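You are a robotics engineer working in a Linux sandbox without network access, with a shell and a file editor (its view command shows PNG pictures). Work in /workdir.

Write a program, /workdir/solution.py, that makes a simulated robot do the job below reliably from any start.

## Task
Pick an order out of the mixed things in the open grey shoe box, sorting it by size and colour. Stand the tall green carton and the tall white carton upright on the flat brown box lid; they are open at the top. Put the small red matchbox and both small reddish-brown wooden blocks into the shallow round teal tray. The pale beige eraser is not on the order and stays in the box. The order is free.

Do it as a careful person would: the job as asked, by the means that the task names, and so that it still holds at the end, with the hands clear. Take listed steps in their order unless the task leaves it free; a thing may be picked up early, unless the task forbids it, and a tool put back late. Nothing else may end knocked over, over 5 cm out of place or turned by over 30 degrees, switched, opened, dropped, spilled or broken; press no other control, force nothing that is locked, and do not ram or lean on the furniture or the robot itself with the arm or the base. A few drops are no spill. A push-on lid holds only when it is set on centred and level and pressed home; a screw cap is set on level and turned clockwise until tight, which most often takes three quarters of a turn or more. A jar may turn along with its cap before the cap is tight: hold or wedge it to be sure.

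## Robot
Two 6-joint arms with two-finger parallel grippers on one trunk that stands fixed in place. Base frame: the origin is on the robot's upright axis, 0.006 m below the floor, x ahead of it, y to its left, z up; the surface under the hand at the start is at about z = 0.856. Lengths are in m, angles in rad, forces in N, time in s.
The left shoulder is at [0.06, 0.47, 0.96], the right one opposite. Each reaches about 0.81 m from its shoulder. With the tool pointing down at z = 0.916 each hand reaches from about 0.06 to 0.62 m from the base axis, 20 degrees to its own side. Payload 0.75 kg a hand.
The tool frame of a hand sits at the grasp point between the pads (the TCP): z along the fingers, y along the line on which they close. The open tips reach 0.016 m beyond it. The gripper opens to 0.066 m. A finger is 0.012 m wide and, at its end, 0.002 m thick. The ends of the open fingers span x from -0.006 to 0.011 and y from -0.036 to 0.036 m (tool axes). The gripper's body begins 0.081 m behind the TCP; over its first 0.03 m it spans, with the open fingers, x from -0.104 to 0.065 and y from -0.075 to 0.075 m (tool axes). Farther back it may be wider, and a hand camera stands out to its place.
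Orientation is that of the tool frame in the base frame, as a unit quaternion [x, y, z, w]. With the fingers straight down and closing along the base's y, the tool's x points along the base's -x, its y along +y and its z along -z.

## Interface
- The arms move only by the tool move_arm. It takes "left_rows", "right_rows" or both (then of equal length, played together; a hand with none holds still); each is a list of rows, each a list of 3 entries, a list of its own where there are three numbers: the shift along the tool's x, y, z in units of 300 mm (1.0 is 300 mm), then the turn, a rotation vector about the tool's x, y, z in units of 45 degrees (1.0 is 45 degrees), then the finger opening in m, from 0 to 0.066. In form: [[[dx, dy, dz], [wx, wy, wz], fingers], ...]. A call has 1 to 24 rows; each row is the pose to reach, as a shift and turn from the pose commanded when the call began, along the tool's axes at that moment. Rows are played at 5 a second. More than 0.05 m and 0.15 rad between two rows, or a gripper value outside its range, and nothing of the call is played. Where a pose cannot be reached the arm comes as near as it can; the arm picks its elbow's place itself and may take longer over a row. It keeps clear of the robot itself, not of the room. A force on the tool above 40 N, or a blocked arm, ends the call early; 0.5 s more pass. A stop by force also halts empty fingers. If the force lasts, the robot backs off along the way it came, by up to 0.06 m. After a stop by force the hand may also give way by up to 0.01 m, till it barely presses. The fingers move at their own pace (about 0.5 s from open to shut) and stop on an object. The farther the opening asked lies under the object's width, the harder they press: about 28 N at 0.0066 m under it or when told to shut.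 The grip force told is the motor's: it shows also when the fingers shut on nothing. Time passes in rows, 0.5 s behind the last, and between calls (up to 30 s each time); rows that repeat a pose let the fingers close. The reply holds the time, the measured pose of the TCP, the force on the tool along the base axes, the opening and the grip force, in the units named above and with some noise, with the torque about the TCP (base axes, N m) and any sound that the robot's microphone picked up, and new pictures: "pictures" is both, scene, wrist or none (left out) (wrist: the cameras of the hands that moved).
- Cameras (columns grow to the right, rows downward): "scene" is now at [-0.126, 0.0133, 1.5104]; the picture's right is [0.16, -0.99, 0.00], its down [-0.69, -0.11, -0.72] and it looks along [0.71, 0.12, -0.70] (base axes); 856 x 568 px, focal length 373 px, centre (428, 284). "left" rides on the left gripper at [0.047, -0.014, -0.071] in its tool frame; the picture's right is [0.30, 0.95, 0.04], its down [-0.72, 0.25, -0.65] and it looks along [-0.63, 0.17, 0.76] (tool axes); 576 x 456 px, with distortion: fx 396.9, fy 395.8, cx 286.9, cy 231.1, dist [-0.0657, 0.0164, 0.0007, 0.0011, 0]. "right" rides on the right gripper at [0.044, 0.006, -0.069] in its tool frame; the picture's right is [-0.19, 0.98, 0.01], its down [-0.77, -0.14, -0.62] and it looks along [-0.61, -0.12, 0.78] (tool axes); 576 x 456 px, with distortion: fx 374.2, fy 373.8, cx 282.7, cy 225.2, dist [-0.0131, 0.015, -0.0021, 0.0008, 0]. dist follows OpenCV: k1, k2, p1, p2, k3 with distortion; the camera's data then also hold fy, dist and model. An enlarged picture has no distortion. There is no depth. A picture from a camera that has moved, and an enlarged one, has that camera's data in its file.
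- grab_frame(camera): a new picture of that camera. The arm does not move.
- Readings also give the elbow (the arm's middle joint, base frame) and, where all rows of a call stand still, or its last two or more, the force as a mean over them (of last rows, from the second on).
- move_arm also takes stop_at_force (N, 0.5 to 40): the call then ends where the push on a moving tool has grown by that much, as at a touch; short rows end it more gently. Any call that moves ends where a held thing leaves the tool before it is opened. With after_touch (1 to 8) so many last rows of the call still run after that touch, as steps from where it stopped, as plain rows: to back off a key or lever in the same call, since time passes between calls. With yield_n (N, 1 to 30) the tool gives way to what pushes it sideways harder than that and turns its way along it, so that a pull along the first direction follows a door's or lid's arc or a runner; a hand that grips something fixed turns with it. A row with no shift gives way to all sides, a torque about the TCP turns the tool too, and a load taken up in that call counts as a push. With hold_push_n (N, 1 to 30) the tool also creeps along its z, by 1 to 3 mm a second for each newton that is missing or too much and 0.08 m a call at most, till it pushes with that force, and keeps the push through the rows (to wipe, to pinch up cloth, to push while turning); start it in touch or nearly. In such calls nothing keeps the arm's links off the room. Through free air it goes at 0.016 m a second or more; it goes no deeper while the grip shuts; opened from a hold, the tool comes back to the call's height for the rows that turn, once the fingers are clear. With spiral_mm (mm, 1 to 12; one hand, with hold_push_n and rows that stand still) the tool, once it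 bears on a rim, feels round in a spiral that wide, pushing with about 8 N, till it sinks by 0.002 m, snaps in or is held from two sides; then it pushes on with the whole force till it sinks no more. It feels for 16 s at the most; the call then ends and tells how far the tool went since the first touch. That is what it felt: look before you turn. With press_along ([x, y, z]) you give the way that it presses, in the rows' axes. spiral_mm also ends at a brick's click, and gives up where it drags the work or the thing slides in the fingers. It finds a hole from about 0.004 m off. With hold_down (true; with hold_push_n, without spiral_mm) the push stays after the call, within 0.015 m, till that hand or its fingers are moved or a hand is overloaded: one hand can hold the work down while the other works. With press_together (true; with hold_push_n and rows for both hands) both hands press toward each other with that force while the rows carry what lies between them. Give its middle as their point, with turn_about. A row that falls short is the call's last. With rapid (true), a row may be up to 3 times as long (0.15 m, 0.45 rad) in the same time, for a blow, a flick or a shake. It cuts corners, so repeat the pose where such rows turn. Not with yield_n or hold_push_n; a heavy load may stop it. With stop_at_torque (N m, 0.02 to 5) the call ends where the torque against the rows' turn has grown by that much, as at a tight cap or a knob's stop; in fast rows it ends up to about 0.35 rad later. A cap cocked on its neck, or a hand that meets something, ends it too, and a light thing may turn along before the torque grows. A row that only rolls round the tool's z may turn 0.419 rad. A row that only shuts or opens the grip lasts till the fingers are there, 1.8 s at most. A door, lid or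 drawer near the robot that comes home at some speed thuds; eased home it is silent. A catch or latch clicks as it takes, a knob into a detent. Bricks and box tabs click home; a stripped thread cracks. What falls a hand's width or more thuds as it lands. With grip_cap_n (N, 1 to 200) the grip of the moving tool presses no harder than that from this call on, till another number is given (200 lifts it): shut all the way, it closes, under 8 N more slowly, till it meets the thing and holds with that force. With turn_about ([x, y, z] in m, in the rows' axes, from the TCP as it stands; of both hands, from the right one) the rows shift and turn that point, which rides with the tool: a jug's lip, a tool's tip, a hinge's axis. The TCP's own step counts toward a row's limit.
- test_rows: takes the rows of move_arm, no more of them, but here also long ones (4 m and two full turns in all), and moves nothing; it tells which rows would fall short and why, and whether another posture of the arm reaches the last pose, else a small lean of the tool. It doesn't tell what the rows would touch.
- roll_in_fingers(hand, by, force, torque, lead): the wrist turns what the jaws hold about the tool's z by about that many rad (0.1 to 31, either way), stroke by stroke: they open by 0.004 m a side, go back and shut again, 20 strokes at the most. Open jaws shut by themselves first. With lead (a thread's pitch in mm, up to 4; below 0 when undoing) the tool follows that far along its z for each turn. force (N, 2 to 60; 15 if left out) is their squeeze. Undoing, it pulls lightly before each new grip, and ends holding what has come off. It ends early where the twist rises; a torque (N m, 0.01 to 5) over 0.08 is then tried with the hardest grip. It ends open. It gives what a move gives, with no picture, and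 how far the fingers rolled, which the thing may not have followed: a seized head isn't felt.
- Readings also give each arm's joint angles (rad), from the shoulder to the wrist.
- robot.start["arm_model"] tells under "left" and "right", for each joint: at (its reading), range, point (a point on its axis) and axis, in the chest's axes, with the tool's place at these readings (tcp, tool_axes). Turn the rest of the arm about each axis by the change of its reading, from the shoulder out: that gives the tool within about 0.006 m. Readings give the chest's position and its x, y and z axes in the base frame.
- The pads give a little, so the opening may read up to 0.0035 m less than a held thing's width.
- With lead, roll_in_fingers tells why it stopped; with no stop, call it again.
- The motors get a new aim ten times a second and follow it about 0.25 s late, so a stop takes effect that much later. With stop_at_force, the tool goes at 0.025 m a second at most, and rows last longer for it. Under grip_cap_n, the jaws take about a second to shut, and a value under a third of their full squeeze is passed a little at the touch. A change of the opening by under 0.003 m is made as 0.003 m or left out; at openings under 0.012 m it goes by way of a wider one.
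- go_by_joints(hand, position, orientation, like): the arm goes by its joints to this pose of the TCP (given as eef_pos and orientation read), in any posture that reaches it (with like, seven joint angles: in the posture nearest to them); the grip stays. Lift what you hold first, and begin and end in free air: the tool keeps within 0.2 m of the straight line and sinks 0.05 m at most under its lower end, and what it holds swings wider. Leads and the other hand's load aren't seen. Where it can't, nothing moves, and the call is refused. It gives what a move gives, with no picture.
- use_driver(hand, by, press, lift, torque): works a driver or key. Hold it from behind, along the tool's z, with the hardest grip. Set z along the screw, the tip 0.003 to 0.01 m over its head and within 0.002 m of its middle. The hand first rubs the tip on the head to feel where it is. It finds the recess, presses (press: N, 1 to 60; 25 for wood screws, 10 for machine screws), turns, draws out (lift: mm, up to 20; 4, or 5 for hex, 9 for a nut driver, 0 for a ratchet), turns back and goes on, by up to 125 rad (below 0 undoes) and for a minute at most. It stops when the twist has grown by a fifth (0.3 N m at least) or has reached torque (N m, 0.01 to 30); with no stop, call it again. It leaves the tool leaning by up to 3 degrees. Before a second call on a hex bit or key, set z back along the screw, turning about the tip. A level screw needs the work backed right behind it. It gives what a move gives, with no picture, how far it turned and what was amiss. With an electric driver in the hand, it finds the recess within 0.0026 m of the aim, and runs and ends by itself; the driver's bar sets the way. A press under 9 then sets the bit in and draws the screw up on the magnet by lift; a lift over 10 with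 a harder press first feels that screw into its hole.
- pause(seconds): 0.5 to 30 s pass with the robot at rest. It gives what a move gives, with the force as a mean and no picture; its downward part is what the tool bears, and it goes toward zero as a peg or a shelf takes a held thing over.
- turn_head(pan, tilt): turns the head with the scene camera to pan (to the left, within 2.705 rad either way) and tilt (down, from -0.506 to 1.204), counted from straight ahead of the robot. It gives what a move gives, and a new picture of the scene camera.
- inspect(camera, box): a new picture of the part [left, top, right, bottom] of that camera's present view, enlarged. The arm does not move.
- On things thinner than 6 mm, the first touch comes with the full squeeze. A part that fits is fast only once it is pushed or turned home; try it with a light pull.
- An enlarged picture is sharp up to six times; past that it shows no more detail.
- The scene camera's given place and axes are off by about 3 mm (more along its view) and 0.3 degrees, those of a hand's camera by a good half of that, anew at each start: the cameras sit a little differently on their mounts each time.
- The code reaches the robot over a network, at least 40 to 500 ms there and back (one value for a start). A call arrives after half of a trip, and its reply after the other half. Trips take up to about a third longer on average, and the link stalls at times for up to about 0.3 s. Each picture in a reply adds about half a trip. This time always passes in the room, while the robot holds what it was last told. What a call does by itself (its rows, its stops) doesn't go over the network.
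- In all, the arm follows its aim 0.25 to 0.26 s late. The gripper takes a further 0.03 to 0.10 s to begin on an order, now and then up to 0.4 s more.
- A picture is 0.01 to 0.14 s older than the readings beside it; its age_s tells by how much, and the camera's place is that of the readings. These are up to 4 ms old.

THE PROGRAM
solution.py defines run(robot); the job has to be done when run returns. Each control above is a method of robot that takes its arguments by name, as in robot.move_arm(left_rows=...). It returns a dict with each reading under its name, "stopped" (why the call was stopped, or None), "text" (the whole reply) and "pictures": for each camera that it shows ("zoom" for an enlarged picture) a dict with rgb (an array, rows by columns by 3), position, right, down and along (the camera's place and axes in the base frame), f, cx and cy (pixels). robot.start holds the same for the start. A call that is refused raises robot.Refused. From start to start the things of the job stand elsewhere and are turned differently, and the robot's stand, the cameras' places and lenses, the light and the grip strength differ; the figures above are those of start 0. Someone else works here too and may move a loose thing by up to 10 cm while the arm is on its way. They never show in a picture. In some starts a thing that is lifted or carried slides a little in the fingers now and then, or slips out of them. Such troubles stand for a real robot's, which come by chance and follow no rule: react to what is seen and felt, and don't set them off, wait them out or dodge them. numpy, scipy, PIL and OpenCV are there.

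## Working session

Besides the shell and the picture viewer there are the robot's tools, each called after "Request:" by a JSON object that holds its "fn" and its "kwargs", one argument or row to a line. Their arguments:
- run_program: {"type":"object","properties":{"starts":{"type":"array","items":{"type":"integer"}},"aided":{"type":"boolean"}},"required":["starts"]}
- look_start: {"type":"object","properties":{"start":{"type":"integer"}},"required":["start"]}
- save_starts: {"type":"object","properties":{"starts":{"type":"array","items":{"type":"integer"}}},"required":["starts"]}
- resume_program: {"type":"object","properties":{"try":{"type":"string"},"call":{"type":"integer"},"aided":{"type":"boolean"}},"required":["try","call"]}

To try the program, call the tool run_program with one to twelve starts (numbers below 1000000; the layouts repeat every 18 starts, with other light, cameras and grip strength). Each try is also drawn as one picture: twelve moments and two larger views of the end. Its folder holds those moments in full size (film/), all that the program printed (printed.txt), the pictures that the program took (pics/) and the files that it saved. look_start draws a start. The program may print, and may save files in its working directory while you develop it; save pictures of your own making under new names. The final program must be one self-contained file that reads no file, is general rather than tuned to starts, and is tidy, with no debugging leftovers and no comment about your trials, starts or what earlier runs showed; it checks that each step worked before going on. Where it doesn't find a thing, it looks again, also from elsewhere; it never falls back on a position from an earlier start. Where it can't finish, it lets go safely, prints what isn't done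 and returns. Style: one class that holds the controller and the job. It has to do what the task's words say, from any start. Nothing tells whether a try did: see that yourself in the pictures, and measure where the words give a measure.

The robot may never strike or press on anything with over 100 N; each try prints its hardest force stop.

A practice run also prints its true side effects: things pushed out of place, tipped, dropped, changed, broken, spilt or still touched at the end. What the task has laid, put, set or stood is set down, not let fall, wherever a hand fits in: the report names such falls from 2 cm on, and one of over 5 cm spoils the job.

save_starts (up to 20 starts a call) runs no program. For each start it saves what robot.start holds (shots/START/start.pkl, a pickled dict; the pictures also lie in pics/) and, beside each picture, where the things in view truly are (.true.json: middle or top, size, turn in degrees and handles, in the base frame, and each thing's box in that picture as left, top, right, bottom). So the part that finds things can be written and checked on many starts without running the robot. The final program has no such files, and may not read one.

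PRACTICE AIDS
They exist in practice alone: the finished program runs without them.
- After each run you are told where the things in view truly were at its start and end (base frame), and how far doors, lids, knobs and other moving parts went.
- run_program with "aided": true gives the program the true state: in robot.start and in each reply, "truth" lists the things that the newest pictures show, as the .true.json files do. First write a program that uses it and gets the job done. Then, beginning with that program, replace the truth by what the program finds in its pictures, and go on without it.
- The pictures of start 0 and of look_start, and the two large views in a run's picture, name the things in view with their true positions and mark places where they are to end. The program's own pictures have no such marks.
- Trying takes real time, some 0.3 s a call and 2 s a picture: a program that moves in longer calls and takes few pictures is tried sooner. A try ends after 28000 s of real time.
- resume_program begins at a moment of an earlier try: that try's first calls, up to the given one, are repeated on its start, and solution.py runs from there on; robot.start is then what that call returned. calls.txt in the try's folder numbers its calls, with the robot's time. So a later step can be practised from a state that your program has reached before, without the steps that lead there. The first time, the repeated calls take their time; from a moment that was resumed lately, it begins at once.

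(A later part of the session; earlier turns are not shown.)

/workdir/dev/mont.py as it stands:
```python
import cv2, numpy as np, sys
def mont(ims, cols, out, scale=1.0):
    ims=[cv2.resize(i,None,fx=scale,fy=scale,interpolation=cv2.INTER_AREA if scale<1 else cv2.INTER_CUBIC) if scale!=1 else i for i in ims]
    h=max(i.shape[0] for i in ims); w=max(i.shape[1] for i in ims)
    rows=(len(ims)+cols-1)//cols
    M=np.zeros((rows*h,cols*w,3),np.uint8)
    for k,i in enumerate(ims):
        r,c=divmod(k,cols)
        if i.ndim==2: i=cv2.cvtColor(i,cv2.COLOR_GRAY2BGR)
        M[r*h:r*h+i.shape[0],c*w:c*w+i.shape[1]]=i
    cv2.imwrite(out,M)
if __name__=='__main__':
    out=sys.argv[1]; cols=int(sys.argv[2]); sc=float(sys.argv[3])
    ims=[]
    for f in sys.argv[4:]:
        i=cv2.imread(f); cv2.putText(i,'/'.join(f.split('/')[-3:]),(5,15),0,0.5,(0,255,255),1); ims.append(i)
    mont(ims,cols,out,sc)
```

```bash
cd /workdir && ls . src dev view | head -100 && cat src/a_geom.py src/b_things.py src/c_vision.py
```

```text
.:
dev
pics
runs
shots
solution.py
src
start0
view

dev:
base.py
collect.py
draw.py
feas.py
fric.py
lib.py
mont.py
plan0.py
t1.py
truthpose.py

src:
a_geom.py
b_things.py
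c_vision.py

view:
a.png
b.png
"""Picks an order out of a shoe box: two cartons onto the lid, three small things into the tray.

Things are found by fitting their outlines to the edges in the pictures. The shoe box serves as
the landmark by which each hand camera corrects the pose that its arm reports. Grasps are chosen
from a grid of candidates by reach and by the room that is left around the hand.
"""
import itertools
from types import SimpleNamespace as Record

import cv2
import numpy as np
from scipy.spatial.transform import Rotation

# ---------------------------------------------------------------- the arms

SIDE = {"left": -1, "right": 1}
SHOULDER = {hand: np.array([0.06, -0.47 * side, 0.96]) for hand, side in SIDE.items()}
UPPER_ARM, ELBOW_CRANK, FOREARM, WRIST_TO_TCP = 0.30585, 0.19595, 0.3, 0.19974
TOOL_IN_LINK = np.array([[0.0, 0, 1], [0, 1, 0], [-1, 0, 0]])
DOWN = np.diag([-1.0, 1, -1])
UP = np.array([0.0, 0, 1])
OPEN = 0.066


def turn(axes, *angles):
    """Rotation matrices for turns about the moving axes; the angles may be arrays."""
    angles = np.stack(np.broadcast_arrays(*angles), -1)
    flat = Rotation.from_euler(axes, angles.reshape(-1, len(axes))).as_matrix()
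    return flat.reshape(angles.shape[:-1] + (3, 3))


def spin(vector):
    """Rotation matrices for rotation vectors."""
    return Rotation.from_rotvec(vector).as_matrix()


def spin_vector(matrix):
    return Rotation.from_matrix(matrix).as_rotvec()


def norm(vectors):
    return np.linalg.norm(vectors, axis=-1)


def carry(points, position, axes):
    """Points of a frame in the base frame, for one pose of that frame or for many."""
    return points @ np.swapaxes(axes, -1, -2) + np.asarray(position)[..., None, :]


def forward(hand, joints):
    """Position and axes of the tool, and its shift and turn for a turn of each joint."""
    side = SIDE[hand]
    base = turn("Z", side * joints[0])
    elbow = SHOULDER[hand] + base @ turn("Y", joints[1] + ELBOW_CRANK) @ UP * UPPER_ARM
    forearm = base @ turn("YX", joints[1] + joints[2] - np.pi / 2, side * joints[3])
    wrist = elbow + forearm[:, 0] * FOREARM
    link = forearm @ turn("YX", joints[4], side * joints[5])
    tcp = wrist + link[:, 0] * WRIST_TO_TCP
    axes = np.array([side * UP, base[:, 1], base[:, 1],
                     side * forearm[:, 0], forearm[:, 1], side * link[:, 0]])
    pivots = np.array([SHOULDER[hand], SHOULDER[hand], elbow, wrist, wrist, wrist])
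    return tcp, link @ TOOL_IN_LINK, np.c_[np.cross(axes, tcp - pivots), axes].T


def inverse(hand, position, axes):
    """Joint angles for one tool pose or many; beyond its reach the arm comes out straight."""
    side = SIDE[hand]
    wrist = position - WRIST_TO_TCP * axes[..., 2] - SHOULDER[hand]
    heading = np.arctan2(wrist[..., 1], wrist[..., 0])
    cosine = (norm(wrist) ** 2 - UPPER_ARM ** 2 - FOREARM ** 2) / (2 * UPPER_ARM * FOREARM)
    bend = np.arccos(np.clip(cosine, -1, 1))
    lean = (np.arctan2(norm(wrist[..., :2]), wrist[..., 2])
            - np.arctan2(FOREARM * np.sin(bend), UPPER_ARM + FOREARM * np.cos(bend)))
    rest = np.swapaxes(turn("ZY", heading, lean + bend - np.pi / 2), -1, -2) @ axes @ TOOL_IN_LINK.T
    return np.stack([side * heading, lean - ELBOW_CRANK, bend + ELBOW_CRANK,
                     side * np.arctan2(rest[..., 1, 0], -rest[..., 2, 0]),
                     np.arccos(np.clip(rest[..., 0, 0], -1, 1)),
                     side * np.arctan2(rest[..., 0, 1], rest[..., 0, 2])], -1)


# ---------------------------------------------------------------- the things

BOX_SIZE = np.array([0.2205, 0.3205, 0.1205])
LID_SIZE = np.array([0.209, 0.309, 0.0355])
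TRAY_SIZE = np.array([0.208, 0.208, 0.021])
WALL, FLOOR = 0.003, 0.004
CARTONS = ("green carton", "white carton")
# A carton's mouth as a share of its length and width, and its shoulder as a share of its height.
MOUTH = {"green carton": (0.92, 0.8, 0.87), "white carton": (0.9, 0.7, 0.85)}


def new_thing(name, position, yaw, size):
    """A thing with the middle of its foot at `position`."""
    return Record(name=name, position=np.array(position, float), axes=turn("Z", yaw),
                  size=np.array(size, float))


def yaw_of(thing):
    return np.arctan2(thing.axes[1, 0], thing.axes[0, 0])


def within(thing, points):
    """Points in a thing's own frame."""
    return (points - thing.position) @ thing.axes


def solids(thing):
    """The cuboids that make up a thing, each as middle, axes and half size."""
    length, width, height = thing.size
    parts = [([0, 0, height / 2], thing.size)]
    if thing.name == "box":
        parts = [([side * (length - WALL) / 2, 0, height / 2], [WALL, width, height]) for side in (1, -1)]
        parts += [([0, side * (width - WALL) / 2, height / 2], [length, WALL, height]) for side in (1, -1)]
    elif thing.name in CARTONS:
        along, across, shoulder = MOUTH[thing.name]
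        shoulder = (1 + shoulder) / 2
        parts = [([0, 0, shoulder * height / 2], thing.size * [1, 1, shoulder]),
                 ([0, 0, height / 2], thing.size * [along, across, 1])]
    return [(thing.position + thing.axes @ middle, thing.axes, np.array(size) / 2) for middle, size in parts]


def hidden(eye, points, cuboids):
    """Which points have one of the cuboids between them and the eye."""
    result = np.zeros(len(points), bool)
    reach = 1 - 0.004 / norm(points - eye)
    for middle, axes, half in cuboids:
        start, run = (eye - middle) @ axes, (points - eye) @ axes + 1e-12
        near, far = np.sort([(-half + 0.0005 - start) / run, (half - 0.0005 - start) / run], axis=0)
        result |= np.maximum(near.max(-1), 0) < np.minimum(far.min(-1), reach)
    return result


def ring(along, across, height):
    return np.array([[along, across, 2 * height], [-along, across, 2 * height],
                     [-along, -across, 2 * height], [along, -across, 2 * height]]) / 2


def outline(thing, eye, spacing):
    """Short strokes (point pairs, as shares of its size) along the edges that a thing shows."""
    size, eye = thing.size, within(thing, eye)
    facing = np.array([eye[1], -eye[0], -eye[1], eye[0]]) > size[[1, 0, 1, 0]] / 2
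    foot, top, lines = ring(1, 1, 0), ring(1, 1, 1), []
    shoulder = top
    if thing.name == "tray":
        angles = np.linspace(0, 2 * np.pi, 61)
        rim = np.c_[np.cos(angles) / 2, np.sin(angles) / 2, np.ones(61)]
        rim[(rim[:, :2] * (eye[:2] - rim[:, :2] * size[:2])).sum(-1) > 0, 2] = 0.2
        lines = list(zip(rim, rim[1:]))
    else:
        if thing.name == "box":
            top = top - np.sign(top) * WALL / size * np.c_[facing[[3, 1, 1, 3]], facing[[0, 0, 2, 2]], [0] * 4]
            inner = 1 - 2 * WALL / size[:2]
            lines += list(zip(ring(*inner, 0.3), ring(*inner, 1)))
        elif thing.name in CARTONS:
            top, shoulder = ring(*MOUTH[thing.name][:2], 1), ring(1, 1, MOUTH[thing.name][2])
        for side in range(4):
            lines.append((top[side], top[side - 3]))
            if facing[side]:
                lines.append((foot[side], foot[side - 3]))
            if facing[side] or facing[side - 1]:
                lines.append((foot[side], shoulder[side]))
    strokes = []
    for start, end in lines:
        count = max(1, round(norm((end - start) * size) / spacing))
        shares = (np.arange(count)[:, None] + [0.5, 0.55]) / count
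        strokes.append(start + (0.04 + 0.92 * shares.reshape(-1, 1)) * (end - start))
    return np.concatenate(strokes)


def finger_corners(opening):
    """Corners of the finger on the tool's +y side."""
    sections = ((0.017, -0.004, 0.01, 0.0, 0.003), (-0.046, -0.034, 0.035, 0.002, 0.03))
    return np.array([[x, opening / 2 + y, z] for z, *spans in sections for x in spans[:2] for y in spans[2:]])


# ---------------------------------------------------------------- pictures

EDGE_BINS = 16


def make_view(picture):
    """A picture without distortion, as brightness and two hues, with maps of its edges."""
    rgb, f = picture["rgb"], picture["f"]
    centre = np.array([picture["cx"], picture["cy"]]) - 0.5
    if picture.get("dist") is not None:
        lens = np.array([[f, 0, centre[0]], [0, picture.get("fy", f), centre[1]], [0, 0, 1]])
        ideal = np.array([[f, 0, centre[0]], [0, f, centre[1]], [0, 0, 1]])
        maps = cv2.initUndistortRectifyMap(lens, np.array(picture["dist"], float), None, ideal,
                                           rgb.shape[1::-1], cv2.CV_32FC1)
        rgb = cv2.remap(rgb, *maps, cv2.INTER_LINEAR, borderMode=cv2.BORDER_REPLICATE)
    red, green, blue = cv2.split(np.log(cv2.GaussianBlur(rgb.astype(np.float32), (0, 0), 1.5) + 8))
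    lab = cv2.cvtColor(cv2.GaussianBlur(rgb.astype(np.float32) / 255, (0, 0), 0.9), cv2.COLOR_RGB2Lab)
    lab *= np.float32([1, 1.5, 1.5]) / (cv2.blur(lab[..., 0], (15, 15)) + 30)[..., None]
    axes = Rotation.from_matrix(np.c_[picture["right"], picture["down"], picture["along"]])
    usable = np.zeros(rgb.shape[:2], np.uint8)
    usable[4:-4, 4:-4] = 1
    return Record(rgb=rgb, lab=lab, light=(red + green + blue) / 3, red=red - green, yellow=green - blue,
                  f=f, centre=centre, eye=np.array(picture["position"], float), axes=axes.as_matrix(),
                  usable=usable, edge_gap=edge_gaps(lab))


def edge_gaps(lab):
    """For each direction, how far each pixel is from the nearest edge that runs that way."""
    dx, dy = (cv2.Sobel(lab, cv2.CV_32F, a, 1 - a) / 8 for a in (1, 0))
    xx, yy, xy = (dx * dx).sum(-1), (dy * dy).sum(-1), (dx * dy).sum(-1)
    across = np.arctan2(2 * xy, xx - yy) / 2
    strength = 1e4 * np.sqrt(np.hypot(2 * xy, xx - yy))
    least = max(70.0, 2.5 * float(np.percentile(strength, 30)))
    edges = cv2.Canny((strength * np.cos(across)).astype(np.int16),
                      (strength * np.sin(across)).astype(np.int16), least, 2 * least, L2gradient=True)
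    bins = (across / np.pi + 0.5) * EDGE_BINS
    gaps = []
    for index in range(EDGE_BINS):
        alike = abs((bins - index + EDGE_BINS / 2) % EDGE_BINS - EDGE_BINS / 2) < 1.3
        gaps.append(cv2.distanceTransform(np.uint8(~(alike & (edges > 0))), cv2.DIST_L2, 3))
    return np.minimum(gaps, 200)


def project(view, points, eye=None, axes=None):
    """Pixels of points, for the view's own camera pose or for other poses of that camera."""
    eye, axes = (view.eye, view.axes) if eye is None else (eye, axes)
    local = (points - eye[..., None, :]) @ axes
    return local[..., :2] / np.maximum(local[..., 2:], 1e-3) * view.f + view.centre


def unproject(view, pixels, height):
    """Where the rays through these pixels reach a height."""
    rays = np.c_[(np.atleast_2d(pixels) - view.centre) / view.f, np.ones(np.size(pixels) // 2)]
    rays = rays @ view.axes.T
    return view.eye + rays * (height - view.eye[2]) / np.minimum(rays[:, 2:], -1e-3)


def cells(view, pixels):
    """Row and column indices of pixels, held inside the picture."""
    rows, columns = view.usable.shape
    return (np.clip(pixels[..., 1] + 0.5, 0, rows - 1).astype(int),
            np.clip(pixels[..., 0] + 0.5, 0, columns - 1).astype(int))


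def edge_score(view, strokes, tolerance):
    """Share of the strokes (pairs of pixels along a model's edges) that lie on like edges."""
    start, run = strokes[..., 0::2, :], strokes[..., 1::2, :] - strokes[..., 0::2, :]
    bins = np.rint(np.arctan2(run[..., 1], run[..., 0]) / np.pi * EDGE_BINS).astype(int) % EDGE_BINS
    at = cells(view, start)
    match = 1 / (1 + (view.edge_gap[(bins,) + at] / tolerance) ** 2)
    return np.where(view.usable[at], match, 0.3).mean(-1)


def stroke_slopes(draw, guess):
    """Pixels and normals of the strokes, and how each parameter shifts them along the normals."""
    strokes = draw(guess + np.r_[np.zeros((1, len(guess))), 1e-3 * np.eye(len(guess))])
    start, run = strokes[:, 0::2], strokes[0, 1::2] - strokes[0, 0::2]
    normals = run[:, ::-1] * [1, -1] / np.maximum(norm(run), 1e-9)[:, None]
    return start[0], normals, ((start[1:] - start[0]) * normals).sum(-1).T / 1e-3


def nearest_edges(view, pixels, normals, radius):
    """Offset along each normal to the best edge within the radius, and how clear that edge is."""
    offsets = np.arange(-radius - 1.5, radius + 1.6, 0.5)
    across = pixels[:, None] + offsets[:, None] * normals[:, None]
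    profile = sum(cv2.remap(view.lab, np.float32(across + step * normals[:, None, ::-1] * [1, -1]), None,
                            cv2.INTER_LINEAR, borderMode=cv2.BORDER_REPLICATE) for step in (-2, 0, 2))
    slope = norm(profile[:, 4:] - profile[:, :-4]) / 6
    before, middle, after, offsets = slope[:, :-2], slope[:, 1:-1], slope[:, 2:], offsets[3:-3]
    peaks = middle * ((middle >= before) & (middle > after))
    best = np.arange(len(pixels)), (peaks / (1 + (offsets / radius) ** 2)).argmax(1)
    shift = 0.25 * (after - before)[best] / np.maximum((2 * middle - before - after)[best], 1e-6)
    clear = np.clip(peaks[best] / 0.02, 0, 1) ** 2 * view.usable[cells(view, pixels)]
    return offsets[best] + np.clip(shift, -0.5, 0.5), clear


def polish(view, draw, guess):
    """Pulls the strokes onto the nearest edges; gives the parameters and their covariance."""
    for radius in (4, 3, 3, 2, 2):
        pixels, normals, slopes = stroke_slopes(draw, guess)
        offsets, clear = nearest_edges(view, pixels, normals, radius)
        step = np.zeros(len(guess))
        for _ in range(3):
            weights = 0.25 * clear / (1 + ((offsets - slopes @ step) / (0.4 * radius)) ** 2)
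            covariance = np.linalg.inv(slopes.T @ (slopes * weights[:, None]) + np.eye(len(guess)))
            step = covariance @ (slopes.T @ (weights * offsets) - guess)
        guess = guess + step
    return guess, covariance


def fit(view, draw, count, bonus=None, tries=3000):
    """The best values of `count` parameters, each scaled to be about -1 to 1 beforehand.

    `draw` gives the strokes for rows of parameters, `bonus` any further score for them.
    """
    def score(rows, tolerance):
        total = edge_score(view, draw(rows), tolerance) - 0.004 * (rows ** 2).sum(-1)
        return total + bonus(rows) if bonus else total

    random = np.random.default_rng(0)
    slopes = stroke_slopes(draw, np.zeros(count))[2]
    metric = slopes.T @ slopes / len(slopes)
    rows = np.r_[np.zeros((1, count)), random.normal(size=(tries, count))]
    scale = np.clip(np.sqrt(np.trace(metric)) / 3, 3, 24)
    while True:
        ranked = rows[np.argsort(-score(rows, max(0.6 * scale, 1.5)))[:400]]
        kept = []
        while len(ranked) and len(kept) < 16:
            kept.append(ranked[0])
            apart = ranked - ranked[0]
            ranked = ranked[((apart @ metric) * apart).sum(-1) > scale ** 2]
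        if scale < 2:
            break
        spread = np.linalg.cholesky(np.linalg.inv(4 * np.eye(count) + 3 * metric / scale ** 2))
        around = np.repeat(kept, 70, axis=0)
        rows = np.r_[kept, around + random.normal(size=around.shape) @ spread.T]
        scale *= 0.72
    polished = [polish(view, draw, row) for row in kept[:5]]
    scores = score(np.array([row for row, _ in polished]), 1.5)
    values, covariance = polished[scores.argmax()]
    return Record(values=values, covariance=covariance, score=scores.max(),
                  edges=edge_score(view, draw(values[None]), 1.5)[0])
```

```bash
cd /workdir && cat dev/lib.py dev/t1.py dev/base.py dev/collect.py dev/plan0.py
```

```text
import sys,glob,pickle,json,time; sys.path.insert(0,'/workdir/dev')
for _f in sorted(glob.glob('/workdir/src/*.py')): exec(compile(open(_f).read(),_f,'exec'))
from mont import mont
from plan0 import things as true_things
np.set_printoptions(precision=1,suppress=True,linewidth=220)
NM={'pasta box':'green carton','fragrant rice box':'white carton','shoe box':'box','box lid':'lid','matchbox':'matchbox','cedar block':'block','suede eraser':'eraser','teal lid':'tray'}
def conv(o):
    n=NM.get(o['name'])
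    if n is None: return None
    if n=='tray': return new_thing(n,np.array(o['top'])-[0,0,.004],0,TRAY_SIZE)
    p=[*o['centre'][:2],o['foot_top_z'][0]]; y=np.radians(o.get('yaw',0))
    if n=='box': return new_thing(n,p,y+np.pi/2,BOX_SIZE)
    if n=='lid': return new_thing(n,p,y+np.pi/2,LID_SIZE)
    return new_thing(n,p,y,o['size'])
def truth(s): return [t for t in map(conv,true_things(s)) if t]
def named(T,n): return [t for t in T if t.name==n][0]
def dots(im,st,col=(255,0,255)):
    for a in st[0::2]:
        if abs(a).max()<3000: cv2.circle(im,(int(a[0]*16),int(a[1]*16)),16,col,-1,cv2.LINE_AA,4)
def bgr(v):
    im=v.rgb[...,::-1].copy(); im[v.usable==0]=im[v.usable==0]//2+np.uint8([60,0,0]); return im
def label(im,t): cv2.putText(im,t,(5,20),0,.6,(0,255,255),2); return im
def mask_fingers(v,p,R,g):
    for s in (1,-1):
        c=finger_corners(g)*[1,s,1]
        pts=np.concatenate([c[:4]+(c[4:]-c[:4])*t for t in np.linspace(0,1,12)])
        X=carry(pts,p,R); X=X[(X-v.eye)@v.axes[:,2]>.004]
        hull=cv2.convexHull(np.int32(project(v,X))); cv2.fillConvexPoly(v.usable,hull,0); cv2.polylines(v.usable,[hull],True,0,24)
from lib import *
out={}
for st in (36,39,40,47,49,53):
    L=pickle.load(open(f'/workdir/runs/008_start{st}/log.pkl','rb')); T=truth(st); ims=[]; res=[]
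    S=[s for t in T for s in solids(t) if t.name!='tray']
    v=make_view([o for n,k,o,c in L if n=='inspect'][1]['pictures']['zoom'])
    box=named(T,'box'); sk=outline(box,v.eye,.01); sk=sk[np.repeat(~hidden(v.eye,carry(sk[::2]*box.size,box.position,box.axes),S),2)]
    A=np.array([.005,.005,.005,.02,.001,.002])
    r=fit(v,lambda z:project(v,carry(sk*(box.size+np.c_[z[:,4]*A[4],0*z[:,4],z[:,5]*A[5]])[:,None],box.position+z[:,:3]*A[:3],turn('Z',yaw_of(box)+z[:,3]*A[3]))),6)
    print(st,'scene',r.values*A*1000,round(r.edges,2))
    prevq={}
    for n,k,o,c in L[1:]:
        for h in SIDE:
            if h+'_rows' not in k: continue
            q=np.delete(o[h+'_joint angles'],2); dq=q-prevq.get(h,q); prevq[h]=q
            if h not in o['pictures']: continue
            t0=time.time()
            v=make_view(o['pictures'][h]); p=np.array(o[h+'_eef_pos']); R=Rotation.from_quat(o[h+'_orientation']).as_matrix()
            mask_fingers(v,p,R,.066)
            X=np.concatenate([carry(outline(t,v.eye,.012 if t.name=='box' else .012)*t.size,t.position,t.axes) for t in T if t.name in('box',)+CARTONS])
            u=project(v,X[::2]); ok=~hidden(v.eye,X[::2],S)&(abs(u-v.centre)<[310,250]).all(1)
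            X=X[np.repeat(ok,2)]
            A=np.array([.005]*3+[.04]*3)
            def draw(z):
                D=spin(z[:,3:]*A[3:]); return project(v,X,p+z[:,:3]*A[:3]+D@(v.eye-p),D@v.axes)
            r=fit(v,draw,6); d=r.values*A
            eye=p+d[:3]+spin(d[3:])@(v.eye-p)
            X=np.concatenate([carry(outline(t,eye,.005)*t.size,t.position,t.axes) for t in T if t.name in('box','lid','matchbox','block','eraser')])
            X=X[np.repeat(~hidden(eye,X[::2],S),2)]; X=X[np.repeat(v.usable[cells(v,draw(r.values[None])[0,::2])]>0,2)]
            z,C=polish(v,draw,r.values); d=z*A; e=edge_score(v,draw(z[None]),1.5)[0]
            res.append(dict(h=h,q=q,dq=dq,d=d,C=C*np.outer(A,A),e=e,p=p,R=R,pic=o['pictures'][h]))
            if st in(36,): print(h,d[:3]*1000,np.degrees(d[3:]),round(r.edges,2),round(e,2),np.sqrt(np.diag(C))*A*1000,round(time.time()-t0,1))
            im=bgr(v); dots(im,draw(z[None])[0]); ims.append(label(im,f'{h} {e:.2f}'))
    out[st]=res; mont(ims[5:17],4,f'/workdir/view/t{st}.png',.85)
pickle.dump(out,open('/workdir/dev/poses.pkl','wb'))
import numpy as np, pickle, os, time
from scipy.spatial.transform import Rotation as Rot
np.set_printoptions(precision=4,suppress=True,linewidth=200)
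DOWN=np.diag([-1.,1,-1])
def rz(a): return Rot.from_rotvec([0,0,a]).as_matrix()
def ry(a): return Rot.from_rotvec([0,a,0]).as_matrix()
def rx(a): return Rot.from_rotvec([a,0,0]).as_matrix()
C=np.array([[0,0,1.],[0,1,0],[-1,0,0]])
SG={'left':-1,'right':1}
L1=np.hypot(.05955,.3); A1=np.arctan2(.05955,.3); L2=.3; L3=.19974
def sh(h): return np.array([.06,-.47*SG[h],.96])
def fk(h,q):
    s=SG[h]; A=rz(s*q[0]); p=sh(h)+A@ry(q[1])@[.05955,0,.3]
    A=A@ry(q[1]+q[2]-np.pi/2); p=p+A[:,0]*L2
    A=A@rx(s*q[3])@ry(q[4])@rx(s*q[5])
    return p+A[:,0]*L3, A@C
def ik(h,p,R):
    s=SG[h]; w=np.array(p)-L3*R[:,2]-sh(h); a=np.arctan2(w[1],w[0]); r=np.hypot(w[0],w[1]); d=np.linalg.norm(w)
    if d>L1+L2-.004: return None
    bend=np.arccos((d*d-L1*L1-L2*L2)/(2*L1*L2))
    q1=np.arctan2(r,w[2])-np.arctan2(L2*np.sin(bend),L1+L2*np.cos(bend))-A1
    q2=bend+A1
    M=(rz(a)@ry(q1+q2-np.pi/2)).T@R@C.T
    q4=np.arccos(np.clip(M[0,0],-1,1)); q3=np.arctan2(M[1,0],-M[2,0]); q5=np.arctan2(M[0,1],M[0,2])
    q=np.array([s*a,q1,q2,s*q3,q4,s*q5])
    if q1>1.2 or q4>2.17 or abs(q5)>3: return None
    return q
def project(p,X):
    Y=(np.atleast_2d(X)-p['position'])@np.c_[p['right'],p['down'],p['along']]
    return Y[:,:2]/Y[:,2:]*p['f']+[p['cx'],p['cy']]
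class B:
    def __init__(s,robot):
        s.r=robot; s.s=dict(robot.start); s.log=[('start',{},robot.start,None)]; s.g={'left':.066,'right':.066}
        s.cmd={h:s.pose(h) for h in SG}; s.scene=robot.start['pictures'].get('scene')
        s.T={}
        for o in robot.start.get('truth',[]): s.T[o['name']]=o
    def call(s,name,**k):
        o=getattr(s.r,name)(**k); s.log.append((name,k,o,dict(s.cmd)))
        if 'scene' in o['pictures']: s.scene=o['pictures']['scene']
        s.s.update(o); return o
    def pose(s,h): return np.array(s.s[h+'_eef_pos']),Rot.from_quat(s.s[h+'_orientation']).as_matrix()
    def q(s,h): return np.delete(s.s[h+'_joint angles'],2)
    def go(s,h,p,R,g=None,step=.04,astep=.12,hold=1,**k):
        if g is not None: s.g[h]=g
        p0,R0=s.cmd[h]; p=np.array(p,float)
        d=R0.T@(p-p0); w=Rot.from_matrix(R0.T@R).as_rotvec()
        n=int(max(1,np.ceil(np.linalg.norm(d)/step),np.ceil(np.linalg.norm(w)/astep)))
        if n+hold>24:
            s.go(h,(p0+p)/2,R0@Rot.from_rotvec(w/2).as_matrix(),None,step,astep,0,**k)
            return s.go(h,p,R,None,step,astep,hold,**k)
        rows=[[list(np.array(d)*t/.3),list(np.array(w)*t/(np.pi/4)),s.g[h]] for t in list(np.arange(1,n+1)/n)+[1]*hold]
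        s.cmd[h]=(p,R)
        o=s.call('move_arm',**{h+'_rows':rows},**k)
        p1,R1=s.pose(h)
        extra=[l for l in o['text'].split('\n') if not l.startswith(('left_','right_','time_s','chest','head')) and 'joints allow' not in l]
        print(len(s.log)-1,h,'t',o['time_s'],p1,'err',((p1-p)*1000).round(1),np.degrees(Rot.from_matrix(R1@R.T).as_rotvec()).round(2),'F',o[h+'_contact_force'],'g',o[h+'_grip_width'],o[h+'_finger_force'],o['stopped'],extra)
        return o
    def zoom(s,X,half):
        u=project(s.scene,X)[0]; w=half*s.scene['f']/np.linalg.norm(X-s.scene['position'])
        return s.call('inspect',camera='scene',box=[int(u[0]-w),int(u[1]-w*.66),int(u[0]+w),int(u[1]+w*.66)])
    def save(s): pickle.dump(s.log,open('log.pkl','wb'))
    def goq(s,h,q,g=None,hold=1,quiet=True,**k):
        if g is not None: s.g[h]=g
        if not hasattr(s,'qc'): s.qc={a:s.q(a) for a in SG}
        q0=s.qc[h]; q=np.array(q); n=1
        while True:
            P=[s.cmd[h]]+[fk(h,q0+(q-q0)*(i+1)/n) for i in range(n)]
            if all(np.linalg.norm(a[0]-c[0])<.04 and Rot.from_matrix(a[1].T@c[1]).magnitude()<.13 for a,c in zip(P,P[1:])): break
            n+=1
        P=P[1:]+[P[-1]]*hold
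        while P:
            part,P=P[:20],P[20:]
            p0,R0=s.cmd[h]
            rows=[[list(R0.T@(p-p0)/.3),list(Rot.from_matrix(R0.T@R).as_rotvec()/(np.pi/4)),s.g[h]] for p,R in part]
            s.cmd[h]=part[-1]
            o=s.call('move_arm',**{h+'_rows':rows},**(k if not P else {}))
            extra=[l for l in o['text'].split('\n') if not l.startswith(('left_','right_','time_s','chest','head')) and 'joints allow' not in l]
            if extra or o['stopped'] or not quiet: print(len(s.log)-1,h,o['time_s'],s.pose(h)[0],o[h+'_contact_force'],o[h+'_grip_width'],o['stopped'],extra)
        s.qc[h]=q
        return o
import numpy as np, pickle, os, time
from scipy.spatial.transform import Rotation as Rot
np.set_printoptions(precision=4,suppress=True,linewidth=200)
DOWN=np.diag([-1.,1,-1])
def rz(a): return Rot.from_rotvec([0,0,a]).as_matrix()
def ry(a): return Rot.from_rotvec([0,a,0]).as_matrix()
def rx(a): return Rot.from_rotvec([a,0,0]).as_matrix()
C=np.array([[0,0,1.],[0,1,0],[-1,0,0]])
SG={'left':-1,'right':1}
L1=np.hypot(.05955,.3); A1=np.arctan2(.05955,.3); L2=.3; L3=.19974
def sh(h): return np.array([.06,-.47*SG[h],.96])
def fk(h,q):
    s=SG[h]; A=rz(s*q[0]); p=sh(h)+A@ry(q[1])@[.05955,0,.3]
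    A=A@ry(q[1]+q[2]-np.pi/2); p=p+A[:,0]*L2
    A=A@rx(s*q[3])@ry(q[4])@rx(s*q[5])
    return p+A[:,0]*L3, A@C
def ik(h,p,R):
    s=SG[h]; w=np.array(p)-L3*R[:,2]-sh(h); a=np.arctan2(w[1],w[0]); r=np.hypot(w[0],w[1]); d=np.linalg.norm(w)
    if d>L1+L2-.004: return None
    bend=np.arccos((d*d-L1*L1-L2*L2)/(2*L1*L2))
    q1=np.arctan2(r,w[2])-np.arctan2(L2*np.sin(bend),L1+L2*np.cos(bend))-A1
    q2=bend+A1
    M=(rz(a)@ry(q1+q2-np.pi/2)).T@R@C.T
    q4=np.arccos(np.clip(M[0,0],-1,1)); q3=np.arctan2(M[1,0],-M[2,0]); q5=np.arctan2(M[0,1],M[0,2])
    q=np.array([s*a,q1,q2,s*q3,q4,s*q5])
    if q1>1.2 or q4>2.17 or abs(q5)>3: return None
    return q
def project(p,X):
    Y=(np.atleast_2d(X)-p['position'])@np.c_[p['right'],p['down'],p['along']]
    return Y[:,:2]/Y[:,2:]*p['f']+[p['cx'],p['cy']]
class B:
    def __init__(s,robot):
        s.r=robot; s.s=dict(robot.start); s.log=[('start',{},robot.start,None)]; s.g={'left':.066,'right':.066}
        s.cmd={h:s.pose(h) for h in SG}; s.scene=robot.start['pictures'].get('scene')
        s.T={}
        for o in robot.start.get('truth',[]): s.T[o['name']]=o
    def call(s,name,**k):
        o=getattr(s.r,name)(**k); s.log.append((name,k,o,dict(s.cmd)))
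        if 'scene' in o['pictures']: s.scene=o['pictures']['scene']
        s.s.update(o); return o
    def pose(s,h): return np.array(s.s[h+'_eef_pos']),Rot.from_quat(s.s[h+'_orientation']).as_matrix()
    def q(s,h): return np.delete(s.s[h+'_joint angles'],2)
    def go(s,h,p,R,g=None,step=.04,astep=.12,hold=1,**k):
        if g is not None: s.g[h]=g
        p0,R0=s.cmd[h]; p=np.array(p,float)
        d=R0.T@(p-p0); w=Rot.from_matrix(R0.T@R).as_rotvec()
        n=int(max(1,np.ceil(np.linalg.norm(d)/step),np.ceil(np.linalg.norm(w)/astep)))
        if n+hold>24:
            s.go(h,(p0+p)/2,R0@Rot.from_rotvec(w/2).as_matrix(),None,step,astep,0,**k)
            return s.go(h,p,R,None,step,astep,hold,**k)
        rows=[[list(np.array(d)*t/.3),list(np.array(w)*t/(np.pi/4)),s.g[h]] for t in list(np.arange(1,n+1)/n)+[1]*hold]
        s.cmd[h]=(p,R)
        o=s.call('move_arm',**{h+'_rows':rows},**k)
        p1,R1=s.pose(h)
        extra=[l for l in o['text'].split('\n') if not l.startswith(('left_','right_','time_s','chest','head')) and 'joints allow' not in l]
        print(len(s.log)-1,h,'t',o['time_s'],p1,'err',((p1-p)*1000).round(1),np.degrees(Rot.from_matrix(R1@R.T).as_rotvec()).round(2),'F',o[h+'_contact_force'],'g',o[h+'_grip_width'],o[h+'_finger_force'],o['stopped'],extra)
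        return o
    def zoom(s,X,half):
        u=project(s.scene,X)[0]; w=half*s.scene['f']/np.linalg.norm(X-s.scene['position'])
        return s.call('inspect',camera='scene',box=[int(u[0]-w),int(u[1]-w*.66),int(u[0]+w),int(u[1]+w*.66)])
    def save(s): pickle.dump(s.log,open('log.pkl','wb'))
    def goq(s,h,q,g=None,hold=1,quiet=True,**k):
        if g is not None: s.g[h]=g
        if not hasattr(s,'qc'): s.qc={a:s.q(a) for a in SG}
        q0=s.qc[h]; q=np.array(q); n=1
        while True:
            P=[s.cmd[h]]+[fk(h,q0+(q-q0)*(i+1)/n) for i in range(n)]
            if all(np.linalg.norm(a[0]-c[0])<.04 and Rot.from_matrix(a[1].T@c[1]).magnitude()<.13 for a,c in zip(P,P[1:])): break
            n+=1
        P=P[1:]+[P[-1]]*hold
        while P:
            part,P=P[:20],P[20:]
            p0,R0=s.cmd[h]
            rows=[[list(R0.T@(p-p0)/.3),list(Rot.from_matrix(R0.T@R).as_rotvec()/(np.pi/4)),s.g[h]] for p,R in part]
            s.cmd[h]=part[-1]
            o=s.call('move_arm',**{h+'_rows':rows},**(k if not P else {}))
            extra=[l for l in o['text'].split('\n') if not l.startswith(('left_','right_','time_s','chest','head')) and 'joints allow' not in l]
            if extra or o['stopped'] or not quiet: print(len(s.log)-1,h,o['time_s'],s.pose(h)[0],o[h+'_contact_force'],o[h+'_grip_width'],o['stopped'],extra)
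        s.qc[h]=q
        return o
N={'right':14,'left':10}
def run(robot):
    b=B(robot)
    rng=np.random.default_rng(int(robot.start['pictures']['left']['f']*10))
    def pose(h,p,tilt,roll=0,side=0):
        d=np.array(p)-sh(h); a=np.arctan2(d[1],d[0])
        return ik(h,p,rz(a)@rx(side)@ry(-tilt)@rz(roll)@DOWN)
    def goby(h,p,R):
        b.cmd[h]=(np.array(p),R); b.call('go_by_joints',hand=h,position=list(p),orientation=list(Rot.from_matrix(R).as_quat()),like=list(np.insert(ik(h,p,R),2,0)))
    park={h:pose(h,[.33,-.47*SG[h],1.18],.5,-1.5*SG[h]) for h in SG}
    cam={}
    for h in SG:
        p,R=b.pose(h); c=robot.start['pictures'][h]; cam[h]=(R.T@(c['position']-p),R.T@c['along'])
        p[2]=1.18; d=p-sh(h)
        b.goq(h,pose(h,p,.6,-np.arctan2(d[1],d[0]))); b.goq(h,park[h]); goby(h,*fk(h,park[h]))
    b.call('turn_head',pan=-0.05,tilt=0.85)
    c=np.array(b.T['shoe box']['centre'])
    b.zoom(np.array([.39,-.05,.88]),.72)
    b.zoom(c+[0,0,.03],.27)
    b.zoom(np.array(b.T['pasta box']['centre'])+[0,-.04,.04],.17)
    for h in SG:
        n=0
        while n<N[h]:
            p=c+[rng.uniform(-.12,.08),rng.uniform(-.2,0) if h=='right' else rng.uniform(.05,.25),rng.uniform(.19 if h=='right' else .21,.28)]
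            if h=='right' and p[1]<c[1]-.06 and rng.random()<.4: p[2]-=.07
            q=pose(h,p,rng.uniform(0,1.),rng.uniform(-2.9,.8)*SG[h],rng.uniform(-.6,.6))
            if q is None or q[2]<.65: continue
            R=fk(h,q)[1]; o=p+R@cam[h][0]; a=R@cam[h][1]
            hit=o+a*(c[2]-o[2])/a[2]-c
            if a[2]>-.8 or np.linalg.norm(hit[:2]-[0,-.04 if h=='right' else .1])>.06: continue
            b.goq(h,q,hold=3,pictures='wrist'); n+=1
        b.goq(h,park[h])
    b.save()
import sys,json,itertools; sys.path.insert(0,'dev')
from base import *
def slab(lo,hi,step=.01):
    g=np.stack(np.meshgrid(*[np.linspace(a,b,int(np.ceil((b-a)/step))+1) for a,b in zip(lo,hi)],indexing='ij'),-1).reshape(-1,3)
    on=(np.isclose(g,lo)|np.isclose(g,hi))
    return g[(on.sum(1)>1)|np.isclose(g[:,2],hi[2])]
def hand(h,g):
    t,u,v=[a.ravel() for a in np.meshgrid(np.linspace(0,1,9),[-1,0,1],[0,1])]
    f=np.c_[.003*(1-t)+u*(.006+.027*t),g/2+v*(.003+.026*t)+(1-v)*.002*t,.016-.063*t]
    f=np.r_[f,slab([-.024,g/2+.004,-.073],[.024,g/2+.029,-.055],.016)]
    return np.r_[f,f*[1,-1,1],slab([-.027,-.075,-.098],[.025,.075,-.073],.0125),slab([.043,.015*SG[h]-.012,-.09],[.067,.015*SG[h]+.012,-.068],.0125),slab([-.104,-.022,-.137],[-.03,.022,-.096],.015),slab([-.04,-.04,-.22],[.04,.04,-.135],.027)]
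def iks(h,P,R):
    s=SG[h]; w=P-L3*R[:,:,2]-sh(h); a=np.arctan2(w[:,1],w[:,0]); r=np.hypot(w[:,0],w[:,1]); d=np.linalg.norm(w,axis=1)
    bend=np.arccos(np.clip((d*d-L1*L1-L2*L2)/(2*L1*L2),-1,1))
    q1=np.arctan2(r,w[:,2])-np.arctan2(L2*np.sin(bend),L1+L2*np.cos(bend))-A1; q2=bend+A1
    M=Rot.from_euler('ZY',np.c_[a,q1+q2-np.pi/2]).inv().as_matrix()@R@C.T
    q4=np.arccos(np.clip(M[:,0,0],-1,1)); q3=np.arctan2(M[:,1,0],-M[:,2,0]); q5=np.arctan2(M[:,0,1],M[:,0,2])
    return d,(q4<2.15)&(abs(q5)<2.95)&(q1<1.2)&(q4>.2)
def dist(X,obs):
    D=np.full(X.shape[:-2],1.)
    for c,yaw,half in obs:
        q=abs((X-c)@rz(yaw))-half
        D=np.minimum(D,(np.linalg.norm(np.maximum(q,0),axis=-1)+np.minimum(q.max(-1),0)).min(-1))
    return D
def walls(b):
    c=np.array(b['centre']); y=np.radians(b['yaw']+90)
    return [(c+rz(y)@[s*.1085,0,0],y,np.array([.002,.16,.0605])) for s in(1,-1)]+[(c+rz(y)@[0,s*.1585,0],y,np.array([.11,.002,.0605])) for s in(1,-1)]
def ob(o): return (np.array(o['centre']),np.radians(o['yaw']),np.array(o['size'])/2)
def things(s):
    T=[]
    for c in ('scene','right','left'):
        for o in json.load(open(f'/workdir/shots/{s%18}/pics/000_{c}.true.json'))['things']:
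            if not any(t['name']==o['name'] and t.get('centre')==o.get('centre') for t in T): T.append(o)
    return T
if __name__=='__main__':
  for s in range(18):
    T=things(s); box=[o for o in T if o['name']=='shoe box'][0]; er=[o for o in T if o['name']=='suede eraser'][0]
    for o in T:
        if o['name'] not in ('matchbox','cedar block'): continue
        loc=rz(-np.radians(box['yaw']+90))@(np.array(o['centre'])-box['centre'])
        out=f"{s:2d} {o['name'][:5]} {(loc[:2]*1000).round()} {(o['yaw']-box['yaw'])%180-90:4.0f}"
        for long in (0,1):
            G=np.array(list(itertools.product((0,180),(-24,-12,0,12,24),range(-40,41,8),range(-20,21,5))),float)
            R=Rot.from_euler('ZXY',np.c_[o['yaw']+90*long+G[:,0]+G[:,1],G[:,3],-G[:,2]],degrees=True).as_matrix()@DOWN
            w=o['size'][1-long]; g=min(.066,w+.018); H=hand('right',g)
            X=H@R.transpose(0,2,1); P=np.array(o['centre'])-R@[.003,0,.01]; P[:,2]=o['foot_top_z'][0]+.002-X[:,:,2].min(1)
            d,ok=iks('right',P,R); ok&=d<.59
            G,R,X,P,d=G[ok],R[ok],X[ok],P[ok],d[ok]
            if not len(G): out+=' | none'; continue
            cl=dist(X+P[:,None],walls(box)+[ob(er)])
            sc=np.minimum(cl,.012)*1000-(G[:,1]/12)**2-(G[:,2]/25)**2-(G[:,3]*w/.03/8)**2
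            i=sc.argmax(); out+=f' | {sc[i]:5.1f} cl {cl[i]*1000:3.0f} d {d[i]:.3f} {G[i]}'
            if sc[i]>8 and not long: out=None; break
        if out: print(out)
```

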